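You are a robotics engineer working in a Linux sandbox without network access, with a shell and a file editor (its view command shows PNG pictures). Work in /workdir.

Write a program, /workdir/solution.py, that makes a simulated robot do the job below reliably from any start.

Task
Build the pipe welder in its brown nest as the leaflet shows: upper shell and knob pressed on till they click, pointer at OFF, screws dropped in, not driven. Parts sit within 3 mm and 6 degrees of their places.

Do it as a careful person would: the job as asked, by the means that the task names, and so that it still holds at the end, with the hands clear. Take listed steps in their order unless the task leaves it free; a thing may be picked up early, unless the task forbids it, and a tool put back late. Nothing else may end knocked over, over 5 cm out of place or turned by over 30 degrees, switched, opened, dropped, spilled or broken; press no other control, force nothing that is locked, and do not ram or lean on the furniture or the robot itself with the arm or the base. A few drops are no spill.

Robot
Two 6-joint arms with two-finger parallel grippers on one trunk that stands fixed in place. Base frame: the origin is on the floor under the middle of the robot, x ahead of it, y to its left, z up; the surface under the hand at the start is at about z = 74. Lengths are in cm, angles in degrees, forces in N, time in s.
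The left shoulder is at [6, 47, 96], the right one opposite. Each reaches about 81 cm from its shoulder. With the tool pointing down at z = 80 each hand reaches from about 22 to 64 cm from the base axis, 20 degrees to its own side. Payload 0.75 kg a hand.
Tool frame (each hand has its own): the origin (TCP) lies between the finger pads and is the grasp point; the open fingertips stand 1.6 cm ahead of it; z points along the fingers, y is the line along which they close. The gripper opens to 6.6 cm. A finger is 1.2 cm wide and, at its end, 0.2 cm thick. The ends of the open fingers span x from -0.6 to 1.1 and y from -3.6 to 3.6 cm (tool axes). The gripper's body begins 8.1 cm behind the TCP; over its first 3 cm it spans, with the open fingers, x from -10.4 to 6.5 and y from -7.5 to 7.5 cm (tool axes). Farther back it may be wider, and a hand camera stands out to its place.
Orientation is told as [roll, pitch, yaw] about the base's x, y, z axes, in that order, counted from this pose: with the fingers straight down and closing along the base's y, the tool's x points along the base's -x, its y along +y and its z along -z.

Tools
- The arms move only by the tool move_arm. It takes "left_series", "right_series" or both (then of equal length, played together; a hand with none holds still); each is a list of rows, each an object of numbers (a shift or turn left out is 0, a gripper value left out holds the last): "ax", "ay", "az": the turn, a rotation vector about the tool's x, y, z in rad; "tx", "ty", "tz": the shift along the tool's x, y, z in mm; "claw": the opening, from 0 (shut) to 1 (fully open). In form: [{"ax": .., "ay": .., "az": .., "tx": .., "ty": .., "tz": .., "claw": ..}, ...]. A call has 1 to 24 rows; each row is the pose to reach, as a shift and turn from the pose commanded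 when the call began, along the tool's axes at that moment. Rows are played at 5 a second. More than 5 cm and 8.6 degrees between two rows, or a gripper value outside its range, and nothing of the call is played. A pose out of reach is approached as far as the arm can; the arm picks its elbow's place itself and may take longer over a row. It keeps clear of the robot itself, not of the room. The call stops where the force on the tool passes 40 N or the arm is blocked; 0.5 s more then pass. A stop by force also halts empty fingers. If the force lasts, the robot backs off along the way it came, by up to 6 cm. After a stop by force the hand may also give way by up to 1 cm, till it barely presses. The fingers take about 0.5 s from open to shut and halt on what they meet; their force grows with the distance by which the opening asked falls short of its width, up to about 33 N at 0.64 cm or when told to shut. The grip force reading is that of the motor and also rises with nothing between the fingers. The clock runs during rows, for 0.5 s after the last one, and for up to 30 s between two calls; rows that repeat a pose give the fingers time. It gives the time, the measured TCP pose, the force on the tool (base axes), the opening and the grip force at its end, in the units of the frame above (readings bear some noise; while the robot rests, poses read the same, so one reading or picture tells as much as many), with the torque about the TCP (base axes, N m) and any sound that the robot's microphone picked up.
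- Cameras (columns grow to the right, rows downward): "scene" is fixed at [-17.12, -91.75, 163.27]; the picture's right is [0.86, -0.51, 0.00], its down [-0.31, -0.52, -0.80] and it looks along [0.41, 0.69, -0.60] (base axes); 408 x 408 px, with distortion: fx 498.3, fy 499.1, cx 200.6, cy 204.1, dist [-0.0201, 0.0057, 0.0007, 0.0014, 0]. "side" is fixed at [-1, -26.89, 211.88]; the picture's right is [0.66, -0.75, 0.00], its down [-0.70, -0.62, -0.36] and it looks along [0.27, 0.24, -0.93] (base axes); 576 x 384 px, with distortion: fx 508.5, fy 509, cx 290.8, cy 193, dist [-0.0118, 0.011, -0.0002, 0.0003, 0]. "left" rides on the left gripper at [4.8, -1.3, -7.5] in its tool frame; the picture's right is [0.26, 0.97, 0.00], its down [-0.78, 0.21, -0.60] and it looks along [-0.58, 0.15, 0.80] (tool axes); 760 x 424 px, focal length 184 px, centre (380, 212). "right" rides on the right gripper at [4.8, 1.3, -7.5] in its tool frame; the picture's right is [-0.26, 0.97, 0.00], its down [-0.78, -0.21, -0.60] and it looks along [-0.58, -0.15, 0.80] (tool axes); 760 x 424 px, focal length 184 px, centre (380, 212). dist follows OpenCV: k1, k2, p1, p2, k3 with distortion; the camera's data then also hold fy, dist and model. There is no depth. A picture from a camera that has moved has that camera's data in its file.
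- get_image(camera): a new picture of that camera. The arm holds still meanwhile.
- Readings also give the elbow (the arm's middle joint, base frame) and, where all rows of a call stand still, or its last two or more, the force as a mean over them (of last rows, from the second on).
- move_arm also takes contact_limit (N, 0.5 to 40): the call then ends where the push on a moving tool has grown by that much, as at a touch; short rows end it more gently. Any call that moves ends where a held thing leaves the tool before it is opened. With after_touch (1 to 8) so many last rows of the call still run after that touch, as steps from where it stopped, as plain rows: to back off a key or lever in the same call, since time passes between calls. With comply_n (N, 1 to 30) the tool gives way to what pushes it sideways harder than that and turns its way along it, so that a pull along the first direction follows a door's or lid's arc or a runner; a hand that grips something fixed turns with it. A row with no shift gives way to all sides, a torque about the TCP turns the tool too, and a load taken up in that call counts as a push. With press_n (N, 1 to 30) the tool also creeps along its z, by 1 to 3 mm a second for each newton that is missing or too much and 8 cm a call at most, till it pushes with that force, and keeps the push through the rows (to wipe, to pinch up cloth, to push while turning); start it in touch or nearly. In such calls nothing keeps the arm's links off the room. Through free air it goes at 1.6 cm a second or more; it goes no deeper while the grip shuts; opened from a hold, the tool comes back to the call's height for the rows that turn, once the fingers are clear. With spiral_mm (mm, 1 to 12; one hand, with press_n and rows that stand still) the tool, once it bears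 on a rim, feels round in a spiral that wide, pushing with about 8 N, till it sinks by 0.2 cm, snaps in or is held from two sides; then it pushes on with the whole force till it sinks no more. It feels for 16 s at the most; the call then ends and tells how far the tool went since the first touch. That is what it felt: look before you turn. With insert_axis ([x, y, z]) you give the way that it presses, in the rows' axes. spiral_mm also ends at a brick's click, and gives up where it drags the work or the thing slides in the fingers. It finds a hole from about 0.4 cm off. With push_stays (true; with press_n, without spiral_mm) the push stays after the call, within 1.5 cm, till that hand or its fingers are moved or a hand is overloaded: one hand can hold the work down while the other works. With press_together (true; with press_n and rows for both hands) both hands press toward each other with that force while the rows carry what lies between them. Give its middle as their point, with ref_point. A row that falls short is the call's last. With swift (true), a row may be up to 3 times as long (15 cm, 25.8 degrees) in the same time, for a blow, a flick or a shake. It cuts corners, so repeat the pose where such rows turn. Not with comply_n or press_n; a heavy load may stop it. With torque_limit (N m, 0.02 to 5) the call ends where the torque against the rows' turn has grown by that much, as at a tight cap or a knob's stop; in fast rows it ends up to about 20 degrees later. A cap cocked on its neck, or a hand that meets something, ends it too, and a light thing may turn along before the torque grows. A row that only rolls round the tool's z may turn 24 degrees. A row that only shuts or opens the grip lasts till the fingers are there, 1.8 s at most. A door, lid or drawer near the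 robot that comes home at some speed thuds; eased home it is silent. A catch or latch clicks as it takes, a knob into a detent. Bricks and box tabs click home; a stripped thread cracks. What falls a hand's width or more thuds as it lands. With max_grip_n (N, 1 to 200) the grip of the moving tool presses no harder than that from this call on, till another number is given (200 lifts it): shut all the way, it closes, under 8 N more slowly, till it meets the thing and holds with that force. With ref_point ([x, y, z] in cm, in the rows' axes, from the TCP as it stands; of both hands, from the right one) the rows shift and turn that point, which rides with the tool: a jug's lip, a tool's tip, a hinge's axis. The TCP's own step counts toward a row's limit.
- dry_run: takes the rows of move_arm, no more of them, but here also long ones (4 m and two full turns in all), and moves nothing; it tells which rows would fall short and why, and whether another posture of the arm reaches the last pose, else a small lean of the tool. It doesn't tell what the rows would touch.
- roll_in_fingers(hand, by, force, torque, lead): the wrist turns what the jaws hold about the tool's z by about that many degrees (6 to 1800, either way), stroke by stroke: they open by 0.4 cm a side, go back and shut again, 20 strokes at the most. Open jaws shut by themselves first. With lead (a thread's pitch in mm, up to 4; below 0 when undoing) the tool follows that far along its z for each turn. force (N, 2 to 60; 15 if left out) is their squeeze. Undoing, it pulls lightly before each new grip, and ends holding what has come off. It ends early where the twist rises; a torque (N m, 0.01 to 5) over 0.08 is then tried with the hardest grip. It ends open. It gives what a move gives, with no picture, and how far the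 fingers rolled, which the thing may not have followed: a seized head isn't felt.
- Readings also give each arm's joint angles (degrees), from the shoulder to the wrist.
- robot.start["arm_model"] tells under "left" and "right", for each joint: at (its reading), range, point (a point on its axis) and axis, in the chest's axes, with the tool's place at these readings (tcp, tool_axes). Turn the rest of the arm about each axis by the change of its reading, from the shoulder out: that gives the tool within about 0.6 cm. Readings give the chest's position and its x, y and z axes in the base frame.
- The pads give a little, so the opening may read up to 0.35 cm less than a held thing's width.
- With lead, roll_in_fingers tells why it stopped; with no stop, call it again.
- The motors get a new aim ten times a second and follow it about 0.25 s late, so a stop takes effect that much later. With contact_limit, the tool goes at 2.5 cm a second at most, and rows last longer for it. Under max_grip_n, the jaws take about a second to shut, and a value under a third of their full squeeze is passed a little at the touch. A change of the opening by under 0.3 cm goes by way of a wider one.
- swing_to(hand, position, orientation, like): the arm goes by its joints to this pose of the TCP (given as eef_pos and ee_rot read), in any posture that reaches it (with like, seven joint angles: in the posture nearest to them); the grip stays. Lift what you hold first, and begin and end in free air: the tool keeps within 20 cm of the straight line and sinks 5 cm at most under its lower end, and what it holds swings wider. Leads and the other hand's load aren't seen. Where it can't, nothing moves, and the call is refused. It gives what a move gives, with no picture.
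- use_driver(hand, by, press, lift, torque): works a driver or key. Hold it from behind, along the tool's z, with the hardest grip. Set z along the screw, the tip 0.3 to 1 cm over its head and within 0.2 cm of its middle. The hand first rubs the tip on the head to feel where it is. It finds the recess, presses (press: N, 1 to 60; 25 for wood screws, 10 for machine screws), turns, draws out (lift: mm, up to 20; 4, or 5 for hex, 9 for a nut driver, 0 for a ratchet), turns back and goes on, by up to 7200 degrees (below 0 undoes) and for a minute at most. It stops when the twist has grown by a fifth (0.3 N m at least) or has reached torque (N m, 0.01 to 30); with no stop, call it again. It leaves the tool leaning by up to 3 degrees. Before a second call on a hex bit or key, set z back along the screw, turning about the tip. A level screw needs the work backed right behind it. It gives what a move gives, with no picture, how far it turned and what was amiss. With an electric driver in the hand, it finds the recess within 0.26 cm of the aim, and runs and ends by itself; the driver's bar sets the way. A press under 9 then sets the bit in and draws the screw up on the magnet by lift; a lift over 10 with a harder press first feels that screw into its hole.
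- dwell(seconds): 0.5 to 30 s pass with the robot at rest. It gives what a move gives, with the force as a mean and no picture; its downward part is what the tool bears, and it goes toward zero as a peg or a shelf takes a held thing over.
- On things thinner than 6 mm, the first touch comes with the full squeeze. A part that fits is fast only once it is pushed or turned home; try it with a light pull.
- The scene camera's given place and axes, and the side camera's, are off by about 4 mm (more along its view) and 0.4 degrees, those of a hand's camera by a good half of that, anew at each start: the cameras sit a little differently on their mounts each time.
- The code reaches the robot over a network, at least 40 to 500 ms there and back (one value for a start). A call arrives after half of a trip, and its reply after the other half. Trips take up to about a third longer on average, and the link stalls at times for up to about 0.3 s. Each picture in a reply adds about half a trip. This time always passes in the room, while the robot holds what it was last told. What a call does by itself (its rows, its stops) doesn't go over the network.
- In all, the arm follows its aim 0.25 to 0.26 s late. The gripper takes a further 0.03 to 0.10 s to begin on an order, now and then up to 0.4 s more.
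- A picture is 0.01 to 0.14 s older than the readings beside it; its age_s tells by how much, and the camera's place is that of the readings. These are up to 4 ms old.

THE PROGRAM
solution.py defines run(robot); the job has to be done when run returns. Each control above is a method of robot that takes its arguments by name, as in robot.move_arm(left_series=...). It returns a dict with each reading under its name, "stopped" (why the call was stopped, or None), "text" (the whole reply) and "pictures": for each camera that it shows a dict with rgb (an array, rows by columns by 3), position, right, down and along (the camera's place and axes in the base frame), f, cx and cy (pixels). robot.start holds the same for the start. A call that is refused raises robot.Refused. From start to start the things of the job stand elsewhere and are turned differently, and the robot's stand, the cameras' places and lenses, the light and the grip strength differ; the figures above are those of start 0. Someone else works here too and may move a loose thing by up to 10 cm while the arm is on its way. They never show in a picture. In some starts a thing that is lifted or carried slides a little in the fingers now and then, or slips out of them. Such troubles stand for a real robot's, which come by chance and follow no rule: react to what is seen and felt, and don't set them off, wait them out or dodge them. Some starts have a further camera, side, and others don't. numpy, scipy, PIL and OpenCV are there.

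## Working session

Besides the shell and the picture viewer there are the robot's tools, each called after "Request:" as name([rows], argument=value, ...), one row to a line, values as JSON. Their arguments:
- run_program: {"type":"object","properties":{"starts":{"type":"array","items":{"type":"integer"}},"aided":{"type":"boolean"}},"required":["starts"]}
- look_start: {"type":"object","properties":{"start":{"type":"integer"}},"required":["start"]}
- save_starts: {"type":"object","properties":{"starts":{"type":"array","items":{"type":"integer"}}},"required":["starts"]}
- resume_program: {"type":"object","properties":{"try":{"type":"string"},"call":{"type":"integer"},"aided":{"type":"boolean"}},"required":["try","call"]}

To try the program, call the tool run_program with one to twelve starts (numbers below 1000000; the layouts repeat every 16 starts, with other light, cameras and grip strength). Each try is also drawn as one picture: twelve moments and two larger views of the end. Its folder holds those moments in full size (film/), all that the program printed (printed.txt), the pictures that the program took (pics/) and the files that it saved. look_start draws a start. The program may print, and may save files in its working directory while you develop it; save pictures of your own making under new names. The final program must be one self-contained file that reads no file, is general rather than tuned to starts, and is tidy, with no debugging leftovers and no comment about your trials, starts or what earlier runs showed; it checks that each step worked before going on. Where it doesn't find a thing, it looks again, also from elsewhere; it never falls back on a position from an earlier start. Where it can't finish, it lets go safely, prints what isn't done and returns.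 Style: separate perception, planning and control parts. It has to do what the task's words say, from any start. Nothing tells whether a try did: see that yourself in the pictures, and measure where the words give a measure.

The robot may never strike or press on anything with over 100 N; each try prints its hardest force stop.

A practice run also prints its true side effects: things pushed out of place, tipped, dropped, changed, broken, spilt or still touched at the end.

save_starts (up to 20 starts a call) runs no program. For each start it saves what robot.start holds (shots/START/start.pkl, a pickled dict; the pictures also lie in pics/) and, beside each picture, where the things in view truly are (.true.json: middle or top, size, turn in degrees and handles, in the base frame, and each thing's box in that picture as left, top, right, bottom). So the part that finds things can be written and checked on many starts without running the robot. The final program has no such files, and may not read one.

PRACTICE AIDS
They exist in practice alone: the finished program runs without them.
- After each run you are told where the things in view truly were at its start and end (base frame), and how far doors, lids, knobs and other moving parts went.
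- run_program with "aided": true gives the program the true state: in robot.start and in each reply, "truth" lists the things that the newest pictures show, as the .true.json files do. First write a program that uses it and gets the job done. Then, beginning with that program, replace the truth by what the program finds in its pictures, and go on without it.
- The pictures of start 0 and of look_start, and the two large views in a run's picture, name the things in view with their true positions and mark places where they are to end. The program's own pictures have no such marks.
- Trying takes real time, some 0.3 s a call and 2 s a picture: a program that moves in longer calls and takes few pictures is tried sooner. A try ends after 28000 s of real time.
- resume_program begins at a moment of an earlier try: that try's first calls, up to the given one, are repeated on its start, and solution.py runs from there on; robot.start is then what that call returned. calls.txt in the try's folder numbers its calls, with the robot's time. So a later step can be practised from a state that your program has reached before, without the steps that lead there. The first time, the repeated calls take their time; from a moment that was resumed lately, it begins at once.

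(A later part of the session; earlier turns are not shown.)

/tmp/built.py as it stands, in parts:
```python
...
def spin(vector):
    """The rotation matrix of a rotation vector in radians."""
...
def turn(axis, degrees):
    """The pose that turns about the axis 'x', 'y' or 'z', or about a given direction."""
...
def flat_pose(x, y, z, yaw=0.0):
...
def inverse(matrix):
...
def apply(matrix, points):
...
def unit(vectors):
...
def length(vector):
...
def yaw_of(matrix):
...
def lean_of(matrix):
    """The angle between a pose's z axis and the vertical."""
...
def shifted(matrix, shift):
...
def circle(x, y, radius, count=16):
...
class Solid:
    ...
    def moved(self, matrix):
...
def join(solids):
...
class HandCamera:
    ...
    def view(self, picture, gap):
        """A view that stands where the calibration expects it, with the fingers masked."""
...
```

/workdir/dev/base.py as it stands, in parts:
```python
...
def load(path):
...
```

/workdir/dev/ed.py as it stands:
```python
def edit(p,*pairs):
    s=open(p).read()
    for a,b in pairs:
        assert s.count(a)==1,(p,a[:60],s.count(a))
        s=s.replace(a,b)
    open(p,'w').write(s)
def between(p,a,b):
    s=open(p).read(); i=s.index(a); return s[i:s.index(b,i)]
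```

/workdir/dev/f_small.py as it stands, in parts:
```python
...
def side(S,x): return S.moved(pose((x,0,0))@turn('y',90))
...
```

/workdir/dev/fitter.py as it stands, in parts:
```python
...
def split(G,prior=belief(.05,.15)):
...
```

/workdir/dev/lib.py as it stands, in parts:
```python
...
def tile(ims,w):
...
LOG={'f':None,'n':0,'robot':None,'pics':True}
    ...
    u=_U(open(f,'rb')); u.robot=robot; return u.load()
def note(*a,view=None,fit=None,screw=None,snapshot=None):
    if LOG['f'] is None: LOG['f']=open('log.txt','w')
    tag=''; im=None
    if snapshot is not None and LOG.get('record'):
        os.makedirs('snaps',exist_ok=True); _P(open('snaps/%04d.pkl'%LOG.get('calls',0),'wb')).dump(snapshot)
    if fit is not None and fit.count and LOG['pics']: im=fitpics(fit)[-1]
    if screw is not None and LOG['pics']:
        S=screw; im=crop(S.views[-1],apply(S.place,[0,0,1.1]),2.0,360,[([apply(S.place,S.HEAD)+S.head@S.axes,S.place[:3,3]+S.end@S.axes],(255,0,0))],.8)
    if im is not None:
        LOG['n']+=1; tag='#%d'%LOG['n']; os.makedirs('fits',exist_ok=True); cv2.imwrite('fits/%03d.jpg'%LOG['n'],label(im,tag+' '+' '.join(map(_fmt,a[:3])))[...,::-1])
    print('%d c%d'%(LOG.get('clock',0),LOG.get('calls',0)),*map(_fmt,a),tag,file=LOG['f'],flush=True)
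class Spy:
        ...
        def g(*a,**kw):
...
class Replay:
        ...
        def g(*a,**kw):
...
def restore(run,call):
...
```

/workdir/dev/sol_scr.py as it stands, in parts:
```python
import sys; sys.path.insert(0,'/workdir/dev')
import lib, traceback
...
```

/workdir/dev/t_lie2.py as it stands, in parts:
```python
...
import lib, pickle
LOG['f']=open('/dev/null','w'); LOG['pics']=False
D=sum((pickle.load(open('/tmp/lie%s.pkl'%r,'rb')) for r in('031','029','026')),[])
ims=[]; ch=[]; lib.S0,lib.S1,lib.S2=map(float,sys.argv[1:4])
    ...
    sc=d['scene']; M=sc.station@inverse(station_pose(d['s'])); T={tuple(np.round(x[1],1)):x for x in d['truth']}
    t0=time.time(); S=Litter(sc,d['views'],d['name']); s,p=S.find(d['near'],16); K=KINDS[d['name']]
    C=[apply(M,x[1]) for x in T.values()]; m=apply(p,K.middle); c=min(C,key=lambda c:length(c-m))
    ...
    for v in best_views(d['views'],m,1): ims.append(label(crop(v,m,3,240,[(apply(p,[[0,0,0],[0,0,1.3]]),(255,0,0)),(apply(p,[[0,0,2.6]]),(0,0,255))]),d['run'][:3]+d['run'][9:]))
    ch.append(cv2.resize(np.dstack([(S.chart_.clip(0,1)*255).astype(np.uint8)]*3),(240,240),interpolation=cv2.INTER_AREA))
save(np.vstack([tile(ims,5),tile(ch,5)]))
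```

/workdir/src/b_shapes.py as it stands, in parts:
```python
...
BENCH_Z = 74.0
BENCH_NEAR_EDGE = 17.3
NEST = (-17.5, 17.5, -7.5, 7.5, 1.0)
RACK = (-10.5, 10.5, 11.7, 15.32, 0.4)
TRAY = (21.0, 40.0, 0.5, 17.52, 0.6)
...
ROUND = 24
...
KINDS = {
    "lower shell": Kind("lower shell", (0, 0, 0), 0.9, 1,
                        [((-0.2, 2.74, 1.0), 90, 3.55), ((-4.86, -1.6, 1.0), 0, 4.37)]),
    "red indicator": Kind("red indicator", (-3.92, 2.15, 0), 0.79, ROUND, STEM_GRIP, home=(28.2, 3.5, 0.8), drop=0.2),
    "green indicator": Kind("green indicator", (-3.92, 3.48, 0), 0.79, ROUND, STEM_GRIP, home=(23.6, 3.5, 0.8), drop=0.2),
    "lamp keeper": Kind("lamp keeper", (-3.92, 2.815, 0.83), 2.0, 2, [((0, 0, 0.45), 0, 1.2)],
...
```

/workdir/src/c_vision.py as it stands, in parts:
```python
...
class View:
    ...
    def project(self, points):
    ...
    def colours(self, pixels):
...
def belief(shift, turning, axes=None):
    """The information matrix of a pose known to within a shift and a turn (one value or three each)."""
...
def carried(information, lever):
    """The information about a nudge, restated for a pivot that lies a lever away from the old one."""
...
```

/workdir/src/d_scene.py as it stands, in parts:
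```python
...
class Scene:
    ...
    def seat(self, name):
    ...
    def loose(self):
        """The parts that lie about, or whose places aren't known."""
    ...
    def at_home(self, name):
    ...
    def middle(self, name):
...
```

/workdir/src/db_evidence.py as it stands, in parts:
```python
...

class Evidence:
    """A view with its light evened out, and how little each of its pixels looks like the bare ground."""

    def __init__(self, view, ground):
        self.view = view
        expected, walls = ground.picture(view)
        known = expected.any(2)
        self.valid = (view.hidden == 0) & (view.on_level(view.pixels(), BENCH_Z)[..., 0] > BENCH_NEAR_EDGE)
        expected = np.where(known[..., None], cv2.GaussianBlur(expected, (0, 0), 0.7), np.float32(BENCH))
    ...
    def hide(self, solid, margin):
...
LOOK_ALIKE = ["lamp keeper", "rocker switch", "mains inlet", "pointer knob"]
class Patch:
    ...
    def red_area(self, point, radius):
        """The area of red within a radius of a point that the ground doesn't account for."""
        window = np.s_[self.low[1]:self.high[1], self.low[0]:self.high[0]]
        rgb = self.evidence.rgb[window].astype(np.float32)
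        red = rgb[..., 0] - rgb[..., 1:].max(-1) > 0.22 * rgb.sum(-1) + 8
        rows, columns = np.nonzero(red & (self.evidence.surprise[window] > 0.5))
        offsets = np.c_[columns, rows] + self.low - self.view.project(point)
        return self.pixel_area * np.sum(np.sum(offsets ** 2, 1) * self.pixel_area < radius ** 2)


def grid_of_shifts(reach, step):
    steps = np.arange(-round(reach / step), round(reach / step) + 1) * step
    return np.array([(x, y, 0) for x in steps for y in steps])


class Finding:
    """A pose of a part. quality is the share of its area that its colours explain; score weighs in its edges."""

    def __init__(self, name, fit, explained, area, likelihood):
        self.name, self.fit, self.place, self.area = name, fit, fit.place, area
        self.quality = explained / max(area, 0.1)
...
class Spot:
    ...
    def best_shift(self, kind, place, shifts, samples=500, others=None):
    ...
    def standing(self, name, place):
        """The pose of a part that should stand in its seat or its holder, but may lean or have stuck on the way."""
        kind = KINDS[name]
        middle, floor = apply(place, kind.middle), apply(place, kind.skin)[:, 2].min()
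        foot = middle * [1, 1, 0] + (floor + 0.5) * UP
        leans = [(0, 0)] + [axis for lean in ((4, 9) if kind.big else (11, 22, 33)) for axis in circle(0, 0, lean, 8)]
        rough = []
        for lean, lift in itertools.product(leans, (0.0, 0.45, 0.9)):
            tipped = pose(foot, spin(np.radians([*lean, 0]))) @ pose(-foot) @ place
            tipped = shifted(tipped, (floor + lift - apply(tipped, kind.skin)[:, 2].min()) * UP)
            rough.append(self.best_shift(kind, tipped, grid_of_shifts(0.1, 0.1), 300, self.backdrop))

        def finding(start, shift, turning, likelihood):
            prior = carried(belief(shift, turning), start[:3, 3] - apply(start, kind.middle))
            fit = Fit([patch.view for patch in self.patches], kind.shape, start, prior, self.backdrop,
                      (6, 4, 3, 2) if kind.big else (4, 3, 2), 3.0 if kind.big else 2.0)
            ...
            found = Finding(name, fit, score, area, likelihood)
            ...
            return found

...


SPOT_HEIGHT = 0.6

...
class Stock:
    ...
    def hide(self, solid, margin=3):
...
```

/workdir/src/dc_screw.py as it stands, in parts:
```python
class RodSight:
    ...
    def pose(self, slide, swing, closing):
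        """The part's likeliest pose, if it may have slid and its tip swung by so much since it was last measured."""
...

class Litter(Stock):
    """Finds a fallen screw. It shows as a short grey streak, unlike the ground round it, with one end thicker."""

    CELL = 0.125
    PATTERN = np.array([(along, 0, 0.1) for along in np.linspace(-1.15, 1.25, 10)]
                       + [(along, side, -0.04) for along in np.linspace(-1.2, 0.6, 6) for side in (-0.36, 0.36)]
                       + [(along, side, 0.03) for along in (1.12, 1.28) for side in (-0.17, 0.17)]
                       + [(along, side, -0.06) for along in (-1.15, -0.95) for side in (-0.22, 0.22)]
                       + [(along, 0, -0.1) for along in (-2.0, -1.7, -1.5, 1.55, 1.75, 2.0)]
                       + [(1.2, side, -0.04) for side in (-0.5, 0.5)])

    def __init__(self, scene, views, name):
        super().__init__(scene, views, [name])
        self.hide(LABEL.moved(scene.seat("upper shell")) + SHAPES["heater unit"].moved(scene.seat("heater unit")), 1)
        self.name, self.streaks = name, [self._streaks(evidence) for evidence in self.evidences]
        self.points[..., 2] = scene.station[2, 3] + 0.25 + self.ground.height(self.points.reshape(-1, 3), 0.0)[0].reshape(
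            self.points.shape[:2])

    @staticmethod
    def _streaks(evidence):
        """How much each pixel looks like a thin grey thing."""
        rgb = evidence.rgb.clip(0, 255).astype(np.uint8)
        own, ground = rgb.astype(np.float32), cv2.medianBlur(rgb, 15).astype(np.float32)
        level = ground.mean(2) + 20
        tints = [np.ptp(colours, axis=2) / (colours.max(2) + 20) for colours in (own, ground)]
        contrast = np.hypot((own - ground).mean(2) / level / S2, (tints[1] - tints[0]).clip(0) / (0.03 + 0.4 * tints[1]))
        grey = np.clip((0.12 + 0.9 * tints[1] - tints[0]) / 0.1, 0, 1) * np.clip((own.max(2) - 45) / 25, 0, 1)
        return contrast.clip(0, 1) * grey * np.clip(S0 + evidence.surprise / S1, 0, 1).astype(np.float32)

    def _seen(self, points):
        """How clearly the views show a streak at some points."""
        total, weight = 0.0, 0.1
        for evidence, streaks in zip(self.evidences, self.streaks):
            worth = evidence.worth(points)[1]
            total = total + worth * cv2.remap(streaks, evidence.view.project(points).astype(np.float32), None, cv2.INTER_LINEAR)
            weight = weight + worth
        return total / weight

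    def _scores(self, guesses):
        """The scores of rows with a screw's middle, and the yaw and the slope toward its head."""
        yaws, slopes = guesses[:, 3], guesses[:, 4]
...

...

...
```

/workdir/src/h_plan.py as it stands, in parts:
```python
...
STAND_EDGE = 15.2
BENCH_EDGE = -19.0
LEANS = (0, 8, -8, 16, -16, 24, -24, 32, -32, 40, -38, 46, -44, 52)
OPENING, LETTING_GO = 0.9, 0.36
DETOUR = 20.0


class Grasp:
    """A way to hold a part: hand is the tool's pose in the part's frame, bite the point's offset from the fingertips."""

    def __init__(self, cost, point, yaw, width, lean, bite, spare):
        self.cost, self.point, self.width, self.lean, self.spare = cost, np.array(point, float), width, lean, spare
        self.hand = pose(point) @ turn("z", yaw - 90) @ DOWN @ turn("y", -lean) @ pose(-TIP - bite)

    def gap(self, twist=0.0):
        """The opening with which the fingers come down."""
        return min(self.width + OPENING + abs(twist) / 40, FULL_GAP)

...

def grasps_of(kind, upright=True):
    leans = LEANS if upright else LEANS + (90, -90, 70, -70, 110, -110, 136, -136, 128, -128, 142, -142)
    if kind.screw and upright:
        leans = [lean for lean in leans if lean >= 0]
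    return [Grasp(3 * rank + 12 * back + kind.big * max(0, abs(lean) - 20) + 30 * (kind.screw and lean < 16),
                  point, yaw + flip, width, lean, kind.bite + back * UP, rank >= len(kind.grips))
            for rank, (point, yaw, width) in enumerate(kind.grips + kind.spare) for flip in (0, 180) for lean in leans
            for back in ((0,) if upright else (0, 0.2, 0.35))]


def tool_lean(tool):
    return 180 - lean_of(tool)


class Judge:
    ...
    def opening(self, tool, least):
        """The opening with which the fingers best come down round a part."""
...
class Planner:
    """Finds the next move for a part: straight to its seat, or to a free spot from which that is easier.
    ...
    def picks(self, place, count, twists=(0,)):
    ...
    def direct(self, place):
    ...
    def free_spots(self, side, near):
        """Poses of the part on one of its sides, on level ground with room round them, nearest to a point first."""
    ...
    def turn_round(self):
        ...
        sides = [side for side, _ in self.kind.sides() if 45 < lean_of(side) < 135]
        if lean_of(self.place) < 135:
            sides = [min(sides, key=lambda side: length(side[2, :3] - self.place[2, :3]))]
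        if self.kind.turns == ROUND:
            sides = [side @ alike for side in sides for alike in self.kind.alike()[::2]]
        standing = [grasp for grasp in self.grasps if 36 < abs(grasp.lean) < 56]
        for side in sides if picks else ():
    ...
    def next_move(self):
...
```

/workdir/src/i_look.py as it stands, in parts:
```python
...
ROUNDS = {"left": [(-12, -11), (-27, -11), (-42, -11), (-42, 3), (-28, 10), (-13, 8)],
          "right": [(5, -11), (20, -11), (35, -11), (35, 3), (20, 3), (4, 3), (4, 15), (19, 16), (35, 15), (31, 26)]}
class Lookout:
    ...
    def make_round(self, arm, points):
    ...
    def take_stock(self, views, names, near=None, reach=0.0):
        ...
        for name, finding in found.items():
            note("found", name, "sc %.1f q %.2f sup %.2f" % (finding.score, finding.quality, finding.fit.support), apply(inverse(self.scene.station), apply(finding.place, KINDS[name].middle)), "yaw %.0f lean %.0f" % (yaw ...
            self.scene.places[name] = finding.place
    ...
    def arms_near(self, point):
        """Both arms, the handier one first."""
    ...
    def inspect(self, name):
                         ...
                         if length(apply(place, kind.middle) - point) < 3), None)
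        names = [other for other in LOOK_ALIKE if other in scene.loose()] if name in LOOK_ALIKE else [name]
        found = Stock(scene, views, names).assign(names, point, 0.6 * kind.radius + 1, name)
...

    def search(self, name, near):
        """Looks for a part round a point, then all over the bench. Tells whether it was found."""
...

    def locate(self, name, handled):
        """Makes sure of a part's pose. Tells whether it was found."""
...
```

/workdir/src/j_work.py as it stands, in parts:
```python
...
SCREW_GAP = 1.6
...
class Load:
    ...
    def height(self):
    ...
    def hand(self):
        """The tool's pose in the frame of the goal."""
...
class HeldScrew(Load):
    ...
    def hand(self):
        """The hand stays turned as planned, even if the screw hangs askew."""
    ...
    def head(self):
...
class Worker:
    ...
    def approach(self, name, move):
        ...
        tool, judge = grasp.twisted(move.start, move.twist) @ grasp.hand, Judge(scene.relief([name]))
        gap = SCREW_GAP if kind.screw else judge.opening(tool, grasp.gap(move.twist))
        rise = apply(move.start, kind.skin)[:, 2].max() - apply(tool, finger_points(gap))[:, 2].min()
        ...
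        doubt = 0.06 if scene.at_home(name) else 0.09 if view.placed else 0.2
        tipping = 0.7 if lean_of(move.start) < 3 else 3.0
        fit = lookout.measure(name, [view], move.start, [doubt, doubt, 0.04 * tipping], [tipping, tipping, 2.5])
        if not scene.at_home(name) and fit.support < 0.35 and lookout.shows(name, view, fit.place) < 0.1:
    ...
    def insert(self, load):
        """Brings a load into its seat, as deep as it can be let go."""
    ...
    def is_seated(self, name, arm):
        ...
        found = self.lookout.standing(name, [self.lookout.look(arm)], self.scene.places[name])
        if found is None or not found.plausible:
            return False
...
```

View /workdir/v/a.png

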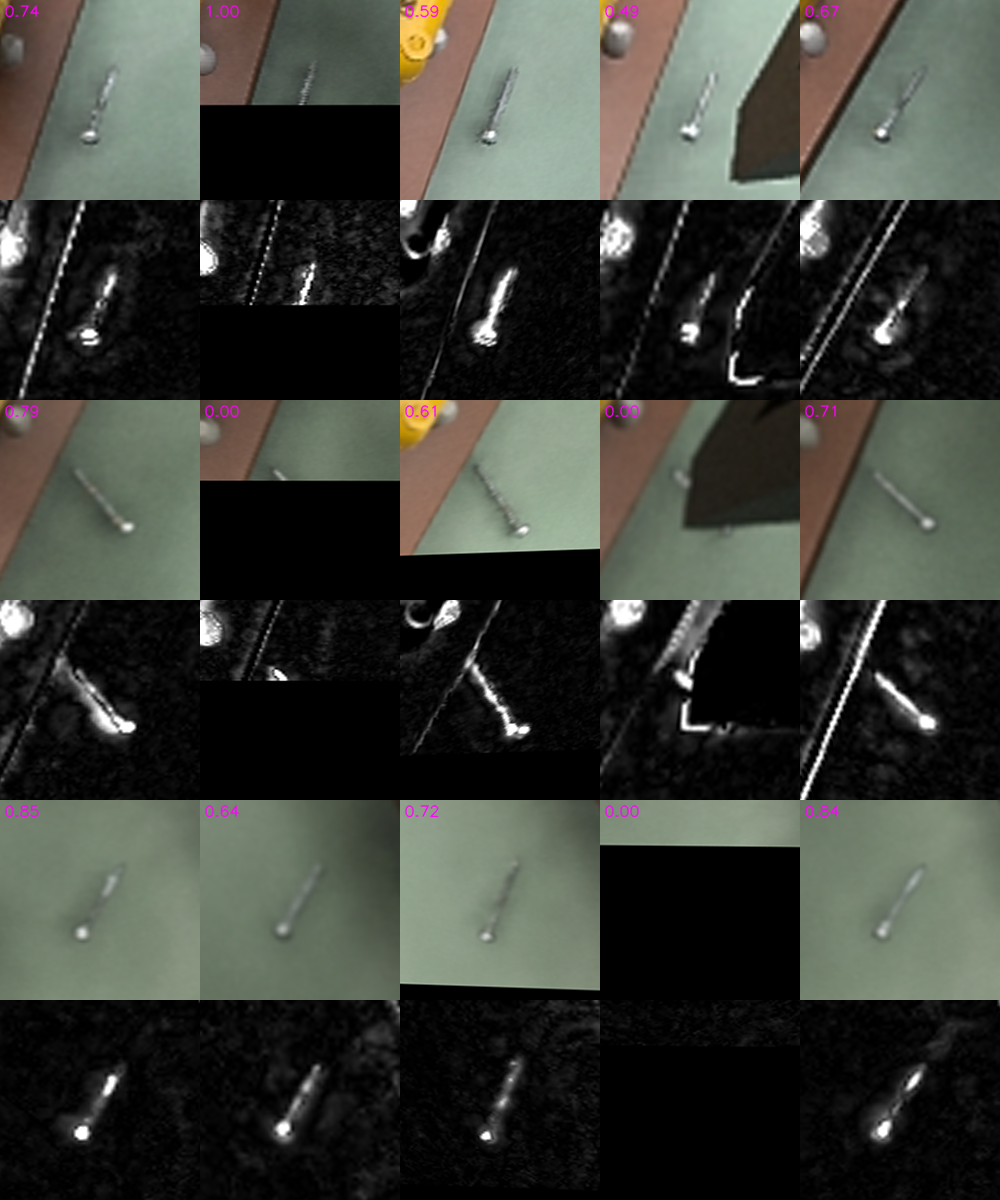

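```bash
cd /workdir; cat > /tmp/e4.py <<'EOF'
import sys; sys.path.insert(0,'/workdir/dev')
from ed import *
P='/workdir/src/dc_screw.py'
s=open(P).read(); s=s[:s.index('class Litter(')]+'''class Litter(Stock):
    """Finds a fallen screw. It shows as a short grey streak, unlike the ground round it, with one end thicker.

    PATTERN: points along and across the screw from its middle, and how much a streak counts at each.
    """

    CELL = 0.125
    PATTERN = np.array([(along, 0, 0.1) for along in np.linspace(-1.15, 1.25, 10)]
                       + [(along, side, -0.04) for along in np.linspace(-1.2, 0.6, 6) for side in (-0.36, 0.36)]
                       + [(along, side, 0.03) for along in (1.12, 1.28) for side in (-0.17, 0.17)]
                       + [(along, side, -0.06) for along in (-1.15, -0.95) for side in (-0.22, 0.22)]
                       + [(along, 0, -0.1) for along in (-2.0, -1.7, -1.5, 1.55, 1.75, 2.0)]
                       + [(1.2, side, -0.04) for side in (-0.5, 0.5)])

    def __init__(self, scene, views, name):
        super().__init__(scene, views, [name])
        self.hide(join([LABEL.moved(scene.seat("upper shell"))] + [
            KINDS[other].shape.moved(scene.places[other]) for other in scene.seated if KINDS[other].weight]), 1)
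        self.kind, self.streaks = KINDS[name], [self._streaks(evidence) for evidence in self.evidences]
        level, highest = (self.ground.height(self.points.reshape(-1, 3), margin)[0].reshape(self.points.shape[:2])
                          for margin in (0.0, 0.7))
        self.points[..., 2] = scene.station[2, 3] + level + 0.22
        self.uneven = np.clip(highest - cv2.erode(level, np.ones((9, 9), np.uint8)) - 0.15, 0, 0.5) / 0.5

    @staticmethod
    def _streaks(evidence):
        """How much each pixel looks like a thin grey thing."""
        rgb = evidence.rgb.clip(0, 255).astype(np.uint8)
        own, ground = rgb.astype(np.float32), cv2.medianBlur(rgb, 15).astype(np.float32)
        tint, ground_tint = (np.ptp(colours, axis=2) / (colours.max(2) + 20) for colours in (own, ground))
        brighter = (own - ground).mean(2) / (ground.mean(2) + 20)
        contrast = np.hypot(np.maximum(brighter / 0.22, -brighter / S2),
                            (ground_tint - tint).clip(0) / (S1 + 0.4 * ground_tint))
        grey = np.clip((0.12 + 0.9 * ground_tint - tint) / 0.1, 0, 1) * np.clip((own.max(2) - 45) / 25, 0, 1)
        return contrast.clip(0, 1) * grey * np.clip(S0 + 10 * evidence.surprise.astype(np.float32), 0, 1)

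    def _seen(self, points):
        """How clearly the views show a streak at some points."""
        total, weight = 0.0, 0.1
        for evidence, streaks in zip(self.evidences, self.streaks):
            worth, pixels = evidence.worth(points)[1], evidence.view.project(points).astype(np.float32)
            total, weight = total + worth * cv2.remap(streaks, pixels, None, cv2.INTER_LINEAR), weight + worth
        return total / weight

    def _improve(self, flat):
        """The best score and pose near a guess: a screw's middle, and the yaw and the slope toward its head."""
        guess, changes = flat, np.array(list(itertools.product((0, -1, 1), repeat=5))) * [0.15, 0.15, 0.2, 0.12, 0.18]
        for step in (1, 1, 0.6, 0.6, 0.35, 0.35, 0.2):
            guesses = guess + step * changes
            axes = Rotation.from_euler("yz", guesses[:, [4, 3]] * [-1, 1]).as_matrix().transpose(0, 2, 1)
            scores = self._seen(guesses[:, None, :3] + self.PATTERN[:, :2] @ axes[:, :2]) @ self.PATTERN[:, 2]
            scores -= np.abs(guesses - flat) @ [0, 0, 0.15, 0, 0.12] + (guesses[:, 2] < flat[2] - 0.07)
            guess = guesses[scores.argmax()]
        place = flat_pose(*guess[:3], np.degrees(guess[3])) @ turn("y", 90 - np.degrees(guess[4]))
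        return scores.max(), place @ pose(-self.kind.middle)

    def find(self, near=None, reach=0.0):
        """The pose of the screw, or None."""
        inside = np.linalg.norm((self.points - (0 if near is None else near))[..., :2], axis=2) < (reach or np.inf)
        if not inside.any():
            return None
        window = tuple(np.s_[max(cells.min() - 17, 0):cells.max() + 18] for cells in np.nonzero(inside))
        points, uneven, yaws, scores = self.points[window], self.uneven[window], np.arange(0, 360, 10), []
        chart = self._seen(points).astype(np.float32)
        for yaw in yaws:
            kernel = np.zeros((35, 35), np.float32)
            cells = np.rint(self.PATTERN[:, :2] @ turn("z", -yaw)[:2, :2] / self.CELL).astype(int) + 17
            np.add.at(kernel, (cells[:, 1], cells[:, 0]), self.PATTERN[:, 2])
            scores.append(cv2.filter2D(chart, -1, kernel))
        best = np.where(inside[window], np.max(scores, 0) - 0.12 * uneven, -1)
        yaws, found = yaws[np.argmax(scores, 0)] + yaw_of(self.scene.station), []
        for peak in range(5):
            cell = np.unravel_index(best.argmax(), best.shape)
            for flip in (0, 180):
                score, place = self._improve(np.r_[points[cell], np.radians(yaws[cell] + flip), 0.05])
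                found.append((score - 0.2 * uneven[cell], place))
            best[np.linalg.norm((points - points[cell])[..., :2], axis=2) < 1.5] = -1
        score, place = max(found, key=lambda item: item[0])
        note("litter", score, apply(inverse(self.scene.station), apply(place, self.kind.middle)), lean_of(place), found=found)
        return place if score > 0.42 else None
'''
open(P,'w').write(s)
edit('/workdir/dev/lib.py',('def note(*a,view=None,fit=None,screw=None,snapshot=None):\n','def note(*a,view=None,fit=None,screw=None,snapshot=None,found=None):\n    LOG["found"]=found or LOG.get("found")\n'))
edit('/workdir/dev/t_lie2.py',("s,p=S.find(d['near'],16);","S.find(d['near'],16); S.found=LOG['found']; s,p=max(S.found,key=lambda x:x[0]);"),
("    ch.append(cv2.resize(np.dstack([(S.chart_.clip(0,1)*255).astype(np.uint8)]*3),(240,240),interpolation=cv2.INTER_AREA))\n",""),("np.vstack([tile(ims,5),tile(ch,5)])","tile(ims,5)"))
EOF
python /tmp/e4.py; cd dev; (python t_lie2.py 0.5 0.015 0.5 > /tmp/o1 & python t_lie2.py 0.7 0.005 0.8 > /tmp/o2; wait); cat /tmp/o1; echo; cat /tmp/o2
```

```text
031_start46 c419 0.58 flip 0.44 [-0.032 -0.003  0.02 ] lean 86 false (np.float64(0.41), [16.3, -6.8, 1.3]) 2.7s
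031_start47 c424 0.95 flip 0.80 [0.005 0.038 0.053] lean 85 false (np.float64(0.33), [9.4, 12.9, 0.6]) 2.7s
031_start48 c394 0.92 flip 0.84 [ 0.062 -0.077  0.02 ] lean 91 false (np.float64(0.48), [-0.9, 1.3, 1.3]) 2.5s
029_start44 c1179 0.78 flip 0.60 [-0.08   0.013 -0.14 ] lean 64 false (np.float64(0.4), [9.0, -20.9, 0.2]) 2.6s
029_start46 c1104 0.89 flip 0.72 [ 0.043 -0.023  0.02 ] lean 87 false (np.float64(0.47), [14.5, -20.8, 0.2]) 2.4s
029_start46 c1299 0.87 flip 0.76 [ 0.005 -0.067  0.04 ] lean 87 false (np.float64(0.44), [1.8, 0.1, 5.1]) 2.6s
029_start47 c945 0.92 flip 0.72 [-0.075  0.025  0.02 ] lean 87 false (np.float64(0.36), [2.4, 1.0, 5.1]) 2.6s
029_start52 c1197 0.58 flip 0.38 [ 0.489 -0.423  0.02 ] lean 87 false (np.float64(0.4), [10.9, -0.0, 1.2]) 2.5s
029_start55 c790 0.94 flip 0.82 [-0.077 -0.055  0.02 ] lean 85 false (np.float64(0.46), [2.8, 0.7, 5.0]) 2.5s
029_start55 c965 0.95 flip 0.79 [-0.017  0.012  0.02 ] lean 87 false (np.float64(0.37), [22.0, 1.4, 0.8]) 2.6s
026_start32 c884 0.59 flip 0.49 [ 0.021 -0.077 -0.05 ] lean 81 false (np.float64(0.3), [11.0, -0.3, 1.2]) 2.6s
026_start32 c1134 0.95 flip 0.80 [ 0.016 -0.019  0.01 ] lean 87 false (np.float64(0.39), [16.6, 5.6, 1.2]) 2.6s
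026_start33 c688 0.89 flip 0.76 [0.065 0.117 0.02 ] lean 87 false (np.float64(0.27), [10.2, 1.0, 1.3]) 2.6s
026_start33 c898 0.65 flip 0.63 [0.102 0.177 0.02 ] lean 91 false (np.float64(0.4), [3.0, 0.7, 5.1]) 2.5s

031_start46 c419 0.66 flip 0.51 [-0.04   0.015  0.02 ] lean 84 false (np.float64(0.43), [-4.5, 3.8, 1.3]) 2.7s
031_start47 c424 0.95 flip 0.79 [0.005 0.038 0.053] lean 82 false (np.float64(0.4), [-4.5, 3.6, 1.2]) 2.6s
031_start48 c394 0.91 flip 0.84 [ 0.07  -0.077  0.02 ] lean 91 false (np.float64(0.52), [-1.0, 1.3, 1.3]) 2.5s
029_start44 c1179 0.78 flip 0.61 [-0.08   0.013 -0.14 ] lean 64 false (np.float64(0.45), [9.0, -20.9, 0.2]) 2.6s
029_start46 c1104 0.89 flip 0.72 [ 0.043 -0.023  0.02 ] lean 89 false (np.float64(0.49), [14.6, -20.8, 0.2]) 2.4s
029_start46 c1299 0.87 flip 0.76 [ 0.065 -0.037  0.   ] lean 87 false (np.float64(0.45), [1.8, 0.1, 5.1]) 2.5s
029_start47 c945 0.91 flip 0.71 [-0.075  0.025  0.02 ] lean 87 false (np.float64(0.37), [16.5, -5.9, 1.2]) 2.5s
029_start52 c1197 0.64 flip 0.59 [ 0.241 -0.108 -0.05 ] lean 94 false (np.float64(0.38), [16.6, -5.9, 1.2]) 2.5s
029_start55 c790 0.92 flip 0.80 [-0.077 -0.055  0.02 ] lean 85 false (np.float64(0.38), [2.7, 1.1, 5.1]) 2.5s
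029_start55 c965 0.93 flip 0.78 [-0.01   0.012  0.02 ] lean 87 false (np.float64(0.39), [22.1, 1.3, 0.8]) 2.6s
026_start32 c884 0.66 flip 0.57 [ 0.021 -0.047 -0.05 ] lean 82 false (np.float64(0.33), [1.0, -4.1, 1.2]) 2.5s
026_start32 c1134 0.94 flip 0.79 [ 0.016 -0.019  0.01 ] lean 87 false (np.float64(0.4), [16.6, 5.6, 1.2]) 2.5s
026_start33 c688 0.88 flip 0.76 [0.065 0.087 0.02 ] lean 87 false (np.float64(0.42), [-16.1, -6.7, 1.3]) 2.6s
026_start33 c898 0.62 flip 0.62 [0.095 0.17  0.02 ] lean 93 false (np.float64(0.35), [16.8, -5.8, 1.2]) 2.6s
```

```bash
cd /workdir; cat > /tmp/e5.py <<'EOF'
import sys; sys.path.insert(0,'/workdir/dev')
from ed import *
edit('/workdir/src/dc_screw.py',
('''        contrast = np.hypot(np.maximum(brighter / 0.22, -brighter / S2),
                            (ground_tint - tint).clip(0) / (S1 + 0.4 * ground_tint))
''','''        contrast = np.hypot(np.maximum(brighter / 0.22, -brighter / 0.7),
                            (ground_tint - tint).clip(0) / (0.008 + 0.4 * ground_tint))
'''),('np.clip(S0 + 10','np.clip(0.6 + 10'),
('''        self.uneven = np.clip(highest - cv2.erode(level, np.ones((9, 9), np.uint8)) - 0.15, 0, 0.5) / 0.5
''','''        steps = highest - cv2.erode(level, np.ones((9, 9), np.uint8)) + (self.points[..., 0] < BENCH_NEAR_EDGE + 7.5)
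        self.uneven = np.clip(2 * steps - 0.3, 0, 1)
'''.replace('(self.points[..., 0] < BENCH_NEAR_EDGE + 7.5)','(apply(inverse(scene.station), self.points)[..., 1] < BENCH_EDGE)').replace('        steps = highest - cv2.erode(level, np.ones((9, 9), np.uint8)) + (apply(inverse(scene.station), self.points)[..., 1] < BENCH_EDGE)\n        self.uneven = np.clip(2 * steps - 0.3, 0, 1)\n','        brink = apply(inverse(scene.station), self.points)[..., 1] < BENCH_EDGE\n        self.uneven = np.clip(2 * (highest - cv2.erode(level, np.ones((9, 9), np.uint8)) + brink) - 0.3, 0, 1)\n')),
('''        place = flat_pose(*guess[:3]''','''        if (np.abs(guess - flat)[[2, 4]] < 0.2).all():
            guess[[2, 4]] = flat[[2, 4]]
        place = flat_pose(*guess[:3]'''),
('''        if not inside.any():''','''        if not inside.any() or not self.evidences:'''),
('score > 0.42','score > 0.5'))
edit('/workdir/src/h_plan.py',
('BENCH_EDGE = -19.0\n',''),
(between('/workdir/src/h_plan.py','def grasps_of(','def tool_lean('),'''def grasps_of(kind, upright=True):
    leans = LEANS if upright else LEANS + (90, -90, 70, -70, 110, -110, 136, -136, 128, -128, 142, -142)
    bites = [(12 * back, kind.bite + back * UP) for back in ((0,) if upright else (0, 0.2, 0.35))]
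    costs = {lean: kind.big * max(0, abs(lean) - 20) for lean in leans}
    if kind.screw:
        bites = bites[:1] + [(6, SHALLOW_BITE)] * (not upright)
        costs = {lean: 30 * (lean < 16) + 1.2 * max(0, lean - 32) * (lean < 56) for lean in leans if 0 <= lean <= 90}
    return [Grasp(3 * rank + extra + cost, point, yaw + flip, width, lean, bite, rank >= len(kind.grips))
            for rank, (point, yaw, width) in enumerate(kind.grips + kind.spare) for flip in (0, 180)
            for lean, cost in costs.items() for extra, bite in bites]


'''),
('OPENING, LETTING_GO = 0.9, 0.36\n','OPENING, LETTING_GO = 0.9, 0.36\nSHALLOW_BITE = np.array([-0.33, 0.0, -0.19])\n'),
('''        if lean_of(self.place) < 135:
            sides = [min(sides, key=lambda side: length(side[2, :3] - self.place[2, :3]))]
        if self.kind.turns == ROUND:
            sides = [side @ alike for side in sides for alike in self.kind.alike()[::2]]
''','''        if picks and lean_of(self.place) < 135:
            alike = [side @ twist for side in sides for twist in self.kind.alike(True)]
            sides = [min(alike, key=lambda side: length(side[2, :3] - picks[0].start[2, :3]))]
        elif self.kind.turns == ROUND:
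            sides = [side @ twist for side in sides for twist in self.kind.alike()[::2]]
'''))
edit('/workdir/src/b_shapes.py',('BENCH_NEAR_EDGE = 17.3\n','BENCH_NEAR_EDGE = 17.3\nBENCH_EDGE = -19.0\n'))
E='/workdir/src/db_evidence.py'
edit(E,
('''def grid_of_shifts(''','''def grid_of_shifts('''),
('''        return self.pixel_area * np.sum(np.sum(offsets ** 2, 1) * self.pixel_area < radius ** 2)
''','''        return self.pixel_area * np.sum(np.sum(offsets ** 2, 1) * self.pixel_area < radius ** 2)

    def grey_share(self, point):
        """The greatest share of grey that the ground doesn't account for, on a disc as big as a screw's head."""
        ray, steps = unit(point - self.view.eye), np.arange(-0.4, 0.41, 0.05)
        across = unit(np.cross(ray, UP))
        pixels = self.view.project(point + steps[:, None, None] * np.cross(ray, across) + steps[:, None] * across)
        rgb, surprise = (cv2.remap(layer.astype(np.float32), pixels.astype(np.float32), None, cv2.INTER_LINEAR)
                         for layer in (self.evidence.rgb, self.evidence.surprise))
        grey = np.clip((0.42 - tint_of(rgb)) / 0.2, 0, 1) * (rgb.max(2) > 70) * np.clip(surprise / 0.25, 0, 1)
        radii = np.hypot(*np.meshgrid(steps, steps))
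        return cv2.filter2D(grey, -1, (radii < 0.21) / np.sum(radii < 0.21))[radii < 0.16].max()
'''),
('''class Evidence:''','''def tint_of(rgb):
    return np.ptp(rgb, axis=-1) / (rgb.max(-1) + 20)


class Evidence:'''),
(between(E,'        leans = [(0, 0)] + [axis','SPOT_HEIGHT = 0.6'),'''        angles = (25, 45) if kind.screw else (4, 9) if kind.big else (11, 22, 33)
        ways = [((0, 0), lift) for lift in (0.45, 0.9)] + list(itertools.product(
            np.vstack([circle(0, 0, angle, 8) for angle in angles]), (1.1, 1.75) if kind.screw else (0.0, 0.45, 0.9)))
        rough = []
        for lean, lift in ways:
            tipped = pose(foot, spin(np.radians([*lean, 0]))) @ pose(-foot) @ place
            tipped = shifted(tipped, (floor + lift - apply(tipped, kind.skin)[:, 2].min()) * UP)
            rough.append(self.best_shift(kind, tipped, grid_of_shifts(0.1, 0.1), 300, self.backdrop))
        findings = [self._stood(name, place, 0.1, 2.0, 1.0)] + [
            self._stood(name, start, 0.12, 4.0, 0.6 if kind.screw else 0.78)
            for _, start, _ in sorted(rough, key=lambda item: -item[0])[:4]]
        return max(findings, key=lambda found: (kind.screw and found.plausible, found.score))

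    def _stood(self, name, start, shift, turning, likelihood):
        """The finding of a standing part near a pose, give or take a shift and a turn."""
        kind = KINDS[name]
        prior = carried(belief(shift, turning), start[:3, 3] - apply(start, kind.middle))
        fit = Fit([patch.view for patch in self.patches], kind.shape, start, prior, self.backdrop,
                  (6, 4, 3, 2) if kind.big else (4, 3, 2), 3.0 if kind.big else 2.0)
        score, _, area = self.best_shift(kind, fit.place, np.zeros((1, 3)), 1500, self.backdrop)
        found = Finding(name, fit, score, area, likelihood)
        found.score = likelihood * fit.support * (1.5 + found.quality)
        found.plausible = fit.support + 0.4 * max(found.quality, 0) > 0.27
        if kind.screw:
            head = apply(start, 2.6 * UP)
            shares = [patch.grey_share(head) for patch in self.patches if patch.evidence.worth(head[None])[1][0] > 0]
            found.plausible = fit.support > 0.17 and sum(shares) > 0.55 * len(shares)
            note("share", np.array(shares), fit.support, found.score, lean_of(start), start[2, 3])
        return found


'''))
edit('/workdir/src/dc_screw.py',('(np.ptp(colours, axis=2) / (colours.max(2) + 20) for colours in (own, ground))','tint_of(own), tint_of(ground)'))
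L='/workdir/src/i_look.py'
edit(L,
('''        names = [other for other in LOOK_ALIKE''','''        if kind.screw and not (standing and standing.plausible):
            return self.find_in(name, views, point, 2.5)
        if kind.screw:
            scene.places[name] = standing.place
            return True
        names = [other for other in LOOK_ALIKE'''),
(between(L,'    def search(','    def locate('),'''    def find_in(self, name, views, near=None, reach=np.inf):
        """Looks for a part that lies about in some views, within reach of a point. Tells whether it was found."""
        scene = self.scene
        if not KINDS[name].screw:
            names = [other for other in scene.loose()
                     if near is None or other not in scene.places or length(scene.middle(other) - near) < reach]
            return name in self.take_stock(views, names, near, reach)
        place = Litter(scene, views, name).find(scene.station[:3, 3] if near is None else near, reach)
        if place is not None:
            scene.places[name] = place
        return place is not None

    def search(self, name, near):
        """Looks for a part round a point, then all over the bench. Tells whether it was found."""
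        self.scene.places.pop(name, None)
        if near is not None:
            x, y, _ = apply(inverse(self.scene.station), near)
            points = [(x, y)] + [(np.clip(x + dx, -48, 40), np.clip(y + dy, -13, 26)) for dx, dy in circle(0, 0, 8, 4)]
            if self.find_in(name, self.make_round(self.arms_near(near)[0], points), near, 16):
                return True
        return self.find_in(name, [view for arm in self.arms for view in self.make_round(arm, ROUNDS[arm.side])])

'''))
edit('/workdir/src/dc_screw.py',
('''    def find(self, near=None, reach=0.0):
        """The pose of the screw, or None."""
        inside = np.linalg.norm((self.points - (0 if near is None else near))[..., :2], axis=2) < (reach or np.inf)
''','''    def find(self, near, reach):
        """The pose of the screw within reach of a point, or None."""
        inside = np.linalg.norm((self.points - near)[..., :2], axis=2) < reach
'''),
('''        for peak in range(5):
            cell = np.unravel_index(best.argmax(), best.shape)
''','''        while len(found) < 10 and best.max() > -1:
            cell = np.unravel_index(best.argmax(), best.shape)
'''))
edit('/workdir/src/j_work.py',
('''        tipping = 0.7 if lean_of(move.start) < 3 else 3.0
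''','''        tipping = 0.7 if min(lean_of(move.start), abs(lean_of(move.start) - 88.5)) < 3 else 3.0
'''))
EOF
python /tmp/e5.py; grep -h "grip screw" runs/031_start4[4-7]/log.txt | head -20; cat > dev/t_lie3.py <<'EOF'
from lib import *
import lib, pickle
LOG['f']=open('/dev/null','w'); LOG['pics']=False
D=sum((pickle.load(open('/tmp/lie%s.pkl'%r,'rb')) for r in('031','029','026')),[])
for d in D[int(sys.argv[1])::2]:
    sc=d['scene']; n=d['name']; p=Litter(sc,d['views'],n).find(d['near'],16)
    run,c=d['run'].split(' c'); R,w,_=restore(run,int(c))
    if p is None: print(d['run'],'not found'); continue
    sc.places[n]=p; o=[]
    for k in range(2):
        t0=time.time(); P=Planner(sc,w.arms,n); m=P.next_move()
        o.append(m and '%s lean %d seat %d cost %.0f tool %.0f -> %s %.1fs'%(m.arm.side,m.grasp.lean,m.to_seat,m.cost,tool_lean(m.start@m.grasp.hand),apply(inverse(sc.station),m.goal[:3,3]).round(0),time.time()-t0))
        if m is None or m.to_seat: break
        sc.places[n]=m.goal
    print(d['run'],n,apply(inverse(sc.station),p[:3,3]).round(1),'lean %.0f'%lean_of(p),sorted({g.lean for _,_,g,_ in P.endings if g.lean>39}),*o,flush=True)
EOF
cd dev; (python t_lie3.py 0 > /tmp/o1 2>&1 & python t_lie3.py 1 > /tmp/o2 2>&1; wait); cat /tmp/o1 /tmp/o2
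```

```text
411 c231 grip screw 1 0.45 17.20 2.70 
439 c250 grip screw 1 0.31 28.70 -0.60 
461 c263 grip screw 1 0.38 12.00 -1.10 
502 c302 grip screw 2 0.43 15.70 0.20 
544 c341 grip screw 3 0.49 17.60 -0.30 
585 c378 grip screw 4 0.40 12.40 -0.10 
625 c416 grip screw 5 0.49 18.20 0.10 
403 c200 grip screw 1 0.50 12.30 0.40 
466 c249 grip screw 2 0.46 11.70 -0.50 
546 c310 grip screw 3 0.38 6.80 0.70 
606 c351 grip screw 4 0.45 10.50 0.10 
686 c409 grip screw 5 0.43 28.50 0.20 
370 c215 grip screw 1 0.44 14.60 -0.40 
431 c273 grip screw 2 0.44 14.50 0.70 
541 c356 grip screw 3 0.44 12.10 0.00 
790 c531 grip screw 4 0.44 32.80 -0.20 
839 c577 grip screw 5 0.44 14.60 0.90 
612 c364 grip screw 1 0.50 14.50 0.60 
655 c404 grip screw 2 0.47 15.20 0.40 
841 c520 grip screw 3 0.42 11.90 0.00 
031_start46 c419 screw 3 [ 4.6 -9.   0.2] lean 87 [40, 46, 52] None
031_start48 c394 screw 2 [-0.2  4.2  1.2] lean 87 [40, 46, 52] None
029_start46 c1104 screw 4 [10.1 -4.3  1.2] lean 87 [40, 46, 52] right lean 46 seat 1 cost 49 tool 41 -> [ 5. -5.  3.] 0.5s
029_start47 c945 screw 4 [ 9.7 -5.   1.2] lean 87 [40, 46, 52] None
029_start55 c790 screw 4 [10.3 -5.7  1.2] lean 87 [40, 46, 52] None
026_start32 c884 screw 3 [ 3.5 -7.9  0.2] lean 87 [40, 46, 52] right lean 46 seat 1 cost 49 tool 41 -> [ 2. -5.  3.] 0.5s
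026_start33 c688 screw 1 [-2.6 -2.8  1.2] lean 87 [40, 46, 52] None
031_start47 c424 screw 2 [2.9 0.1 5. ] lean 87 [40, 46, 52] right lean 40 seat 1 cost 43 tool 47 -> [3. 0. 3.] 0.4s
029_start44 c1179 screw 4 [ 3.8 -9.6 -0. ] lean 64 [40, 46, 52] None
029_start46 c1299 screw 5 [10.1 -4.2  1.2] lean 87 [40, 46, 52] right lean 46 seat 1 cost 49 tool 41 -> [14.  3.  3.] 0.3s
029_start52 c1197 screw 3 [-3.  -2.8  1.2] lean 87 [40, 46, 52] None
029_start55 c965 screw 5 [13.2 -3.3  1.2] lean 87 [40, 46, 52] None
026_start32 c1134 screw 4 [10.  -4.7  1.2] lean 87 [40, 46, 52] None
026_start33 c898 screw 4 [-2.6 -2.7  1.2] lean 87 [40, 46, 52] None
```

```bash
cd /workdir/dev; cat > /tmp/t4.py <<'EOF'
import sys; sys.path.insert(0,'/workdir/dev')
from lib import *
import lib, pickle
LOG['f']=open('/dev/null','w'); LOG['pics']=False
D=sum((pickle.load(open('/tmp/lie%s.pkl'%r,'rb')) for r in('031','029','026')),[])
for d in (D[0],D[2],D[6],D[3]):
    sc=d['scene']; n=d['name']; p=Litter(sc,d['views'],n).find(d['near'],16)
    run,c=d['run'].split(' c'); R,w,_=restore(run,int(c)); sc.places[n]=p
    P=Planner(sc,w.arms,n); K=P.picks(p,30); print(d['run'],[(m.arm.side[0],m.grasp.lean,round(m.cost)) for m in K])
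    print('  endings',sorted({(a.side[0],g.lean,round(g.hand[2,3],1)) for _,a,g,_ in P.endings if g.lean>39}))
    if not K: continue
    side=min([s@t for s,_ in P.kind.sides() if 45<lean_of(s)<135 for t in P.kind.alike(True)],key=lambda s:length(s[2,:3]-K[0].start[2,:3]))
    handy = K[0].arm.chain.shoulder * [1, 0.6, 0] + [32, 0, BENCH_Z]
    S=list(itertools.islice(P.free_spots(side,handy),24)); print(len(S),[(apply(s,[0,0,2.56]).round(2),bool(P.put(K,[s])),bool(P.direct(s))) for s in S[:12]])
EOF
python /tmp/t4.py
```

```text
031_start46 c419 []
  endings [('l', 40, np.float64(3.4)), ('l', 40, np.float64(3.7)), ('l', 46, np.float64(3.4)), ('l', 46, np.float64(3.6)), ('l', 52, np.float64(3.3)), ('l', 52, np.float64(3.4)), ('r', 40, np.float64(3.4)), ('r', 40, np.float64(3.7)), ('r', 46, np.float64(3.4)), ('r', 46, np.float64(3.6)), ('r', 52, np.float64(3.3)), ('r', 52, np.float64(3.4))]
031_start48 c394 []
  endings [('l', 40, np.float64(3.4)), ('l', 40, np.float64(3.7)), ('l', 46, np.float64(3.4)), ('l', 46, np.float64(3.6)), ('l', 52, np.float64(3.3)), ('l', 52, np.float64(3.4)), ('r', 40, np.float64(3.4)), ('r', 40, np.float64(3.7)), ('r', 46, np.float64(3.4)), ('r', 46, np.float64(3.6)), ('r', 52, np.float64(3.3)), ('r', 52, np.float64(3.4))]
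029_start47 c945 [('r', 90, 8), ('r', 90, 8), ('r', 70, 10), ('r', 70, 10)]
  endings [('l', 40, np.float64(3.4)), ('l', 40, np.float64(3.7)), ('l', 46, np.float64(3.4)), ('l', 46, np.float64(3.6)), ('l', 52, np.float64(3.3)), ('l', 52, np.float64(3.4)), ('r', 40, np.float64(3.4)), ('r', 40, np.float64(3.7)), ('r', 46, np.float64(3.4)), ('r', 46, np.float64(3.6)), ('r', 52, np.float64(3.3)), ('r', 52, np.float64(3.4))]
24 [(array([ 36.3 , -27.5 ,  74.26]), True, False), (array([ 36.46, -28.1 ,  74.26]), False, False), (array([ 36.9 , -28.54,  74.26]), True, False), (array([ 37.5 , -28.7 ,  74.26]), True, False), (array([ 38.1 , -28.54,  74.26]), True, False), (array([ 38.54, -28.1 ,  74.26]), True, False), (array([ 38.7 , -27.5 ,  74.26]), True, False), (array([ 38.54, -26.9 ,  74.26]), True, False), (array([ 38.1 , -26.46,  74.26]), True, False), (array([ 37.5 , -26.3 ,  74.26]), True, False), (array([ 36.9 , -26.46,  74.26]), True, False), (array([ 36.46, -26.9 ,  74.26]), True, False)]
029_start44 c1179 []
  endings [('l', 40, np.float64(3.4)), ('l', 40, np.float64(3.7)), ('l', 46, np.float64(3.4)), ('l', 46, np.float64(3.6)), ('l', 52, np.float64(3.3)), ('l', 52, np.float64(3.4)), ('r', 40, np.float64(3.4)), ('r', 40, np.float64(3.7)), ('r', 46, np.float64(3.4)), ('r', 46, np.float64(3.6)), ('r', 52, np.float64(3.3)), ('r', 52, np.float64(3.4))]
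```

```bash
cd /workdir; cat > /tmp/e6.py <<'EOF'
import sys; sys.path.insert(0,'/workdir/dev')
from ed import *
edit('/workdir/src/h_plan.py',('np.array([-0.33, 0.0, -0.19])','np.array([-0.35, 0.0, -0.15])'),
('''    def __init__(self, cost, point, yaw, width, lean, bite, spare):
        self.cost, self.point, self.width, self.lean, self.spare = cost, np.array(point, float), width, lean, spare
''','''    def __init__(self, cost, point, yaw, width, lean, bite, spare, opening=OPENING):
        self.cost, self.point, self.width, self.lean, self.spare = cost, np.array(point, float), width, lean, spare
        self.opening = opening
'''),('self.width + OPENING + abs','self.width + self.opening + abs'),
('''    return [Grasp(3 * rank + extra + cost, point, yaw + flip, width, lean, bite, rank >= len(kind.grips))
''','''    opening = OPENING if upright else 0.5
    return [Grasp(3 * rank + extra + cost, point, yaw + flip, width, lean, bite, rank >= len(kind.grips), opening)
'''))
edit('/workdir/src/j_work.py',('gap = SCREW_GAP if kind.screw else judge.opening(tool, grasp.gap(move.twist))','gap = SCREW_GAP if kind.screw and scene.at_home(name) else judge.opening(tool, grasp.gap(move.twist))'))
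EOF
python /tmp/e6.py; cd dev; (python t_lie3.py 0 > /tmp/o1 2>&1 & python t_lie3.py 1 > /tmp/o2 2>&1; wait); cat /tmp/o1 /tmp/o2
```

```text
031_start46 c419 screw 3 [ 4.6 -9.   0.2] lean 87 [40, 46, 52] right lean 90 seat 0 cost 38 tool 3 -> [25. -3.  0.] 0.7s right lean 52 seat 1 cost 57 tool 38 -> [ 2. -5.  3.] 0.6s
031_start48 c394 screw 2 [-0.2  4.2  1.2] lean 87 [40, 46, 52] None
029_start46 c1104 screw 4 [10.1 -4.3  1.2] lean 87 [40, 46, 52] right lean 46 seat 1 cost 49 tool 41 -> [ 5. -5.  3.] 0.7s
029_start47 c945 screw 4 [ 9.7 -5.   1.2] lean 87 [40, 46, 52] right lean 90 seat 0 cost 29 tool 3 -> [29. -7.  0.] 1.0s right lean 52 seat 1 cost 57 tool 38 -> [ 5. -5.  3.] 0.5s
029_start55 c790 screw 4 [10.3 -5.7  1.2] lean 87 [40, 46, 52] right lean 90 seat 0 cost 28 tool 3 -> [29. -7.  0.] 0.7s right lean 52 seat 1 cost 57 tool 38 -> [ 5. -5.  3.] 0.4s
026_start32 c884 screw 3 [ 3.5 -7.9  0.2] lean 87 [40, 46, 52] right lean 46 seat 1 cost 49 tool 41 -> [ 2. -5.  3.] 0.6s
026_start33 c688 screw 1 [-2.6 -2.8  1.2] lean 87 [40, 46, 52] None
031_start47 c424 screw 2 [2.9 0.1 5. ] lean 87 [40, 46, 52] right lean 40 seat 1 cost 43 tool 47 -> [3. 0. 3.] 0.4s
029_start44 c1179 screw 4 [ 3.8 -9.6 -0. ] lean 64 [40, 46, 52] None
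029_start46 c1299 screw 5 [10.1 -4.2  1.2] lean 87 [40, 46, 52] right lean 46 seat 1 cost 49 tool 41 -> [14.  3.  3.] 0.8s
029_start52 c1197 screw 3 [-3.  -2.8  1.2] lean 87 [40, 46, 52] None
029_start55 c965 screw 5 [13.2 -3.3  1.2] lean 87 [40, 46, 52] right lean 90 seat 0 cost 54 tool 3 -> [29. -7.  0.] 0.6s right lean 52 seat 1 cost 57 tool 38 -> [13.  3.  3.] 0.3s
026_start32 c1134 screw 4 [10.  -4.7  1.2] lean 87 [40, 46, 52] right lean 90 seat 0 cost 38 tool 3 -> [29. -5.  0.] 0.8s right lean 52 seat 1 cost 57 tool 38 -> [ 5. -5.  3.] 0.5s
026_start33 c898 screw 4 [-2.6 -2.7  1.2] lean 87 [40, 46, 52] None
```

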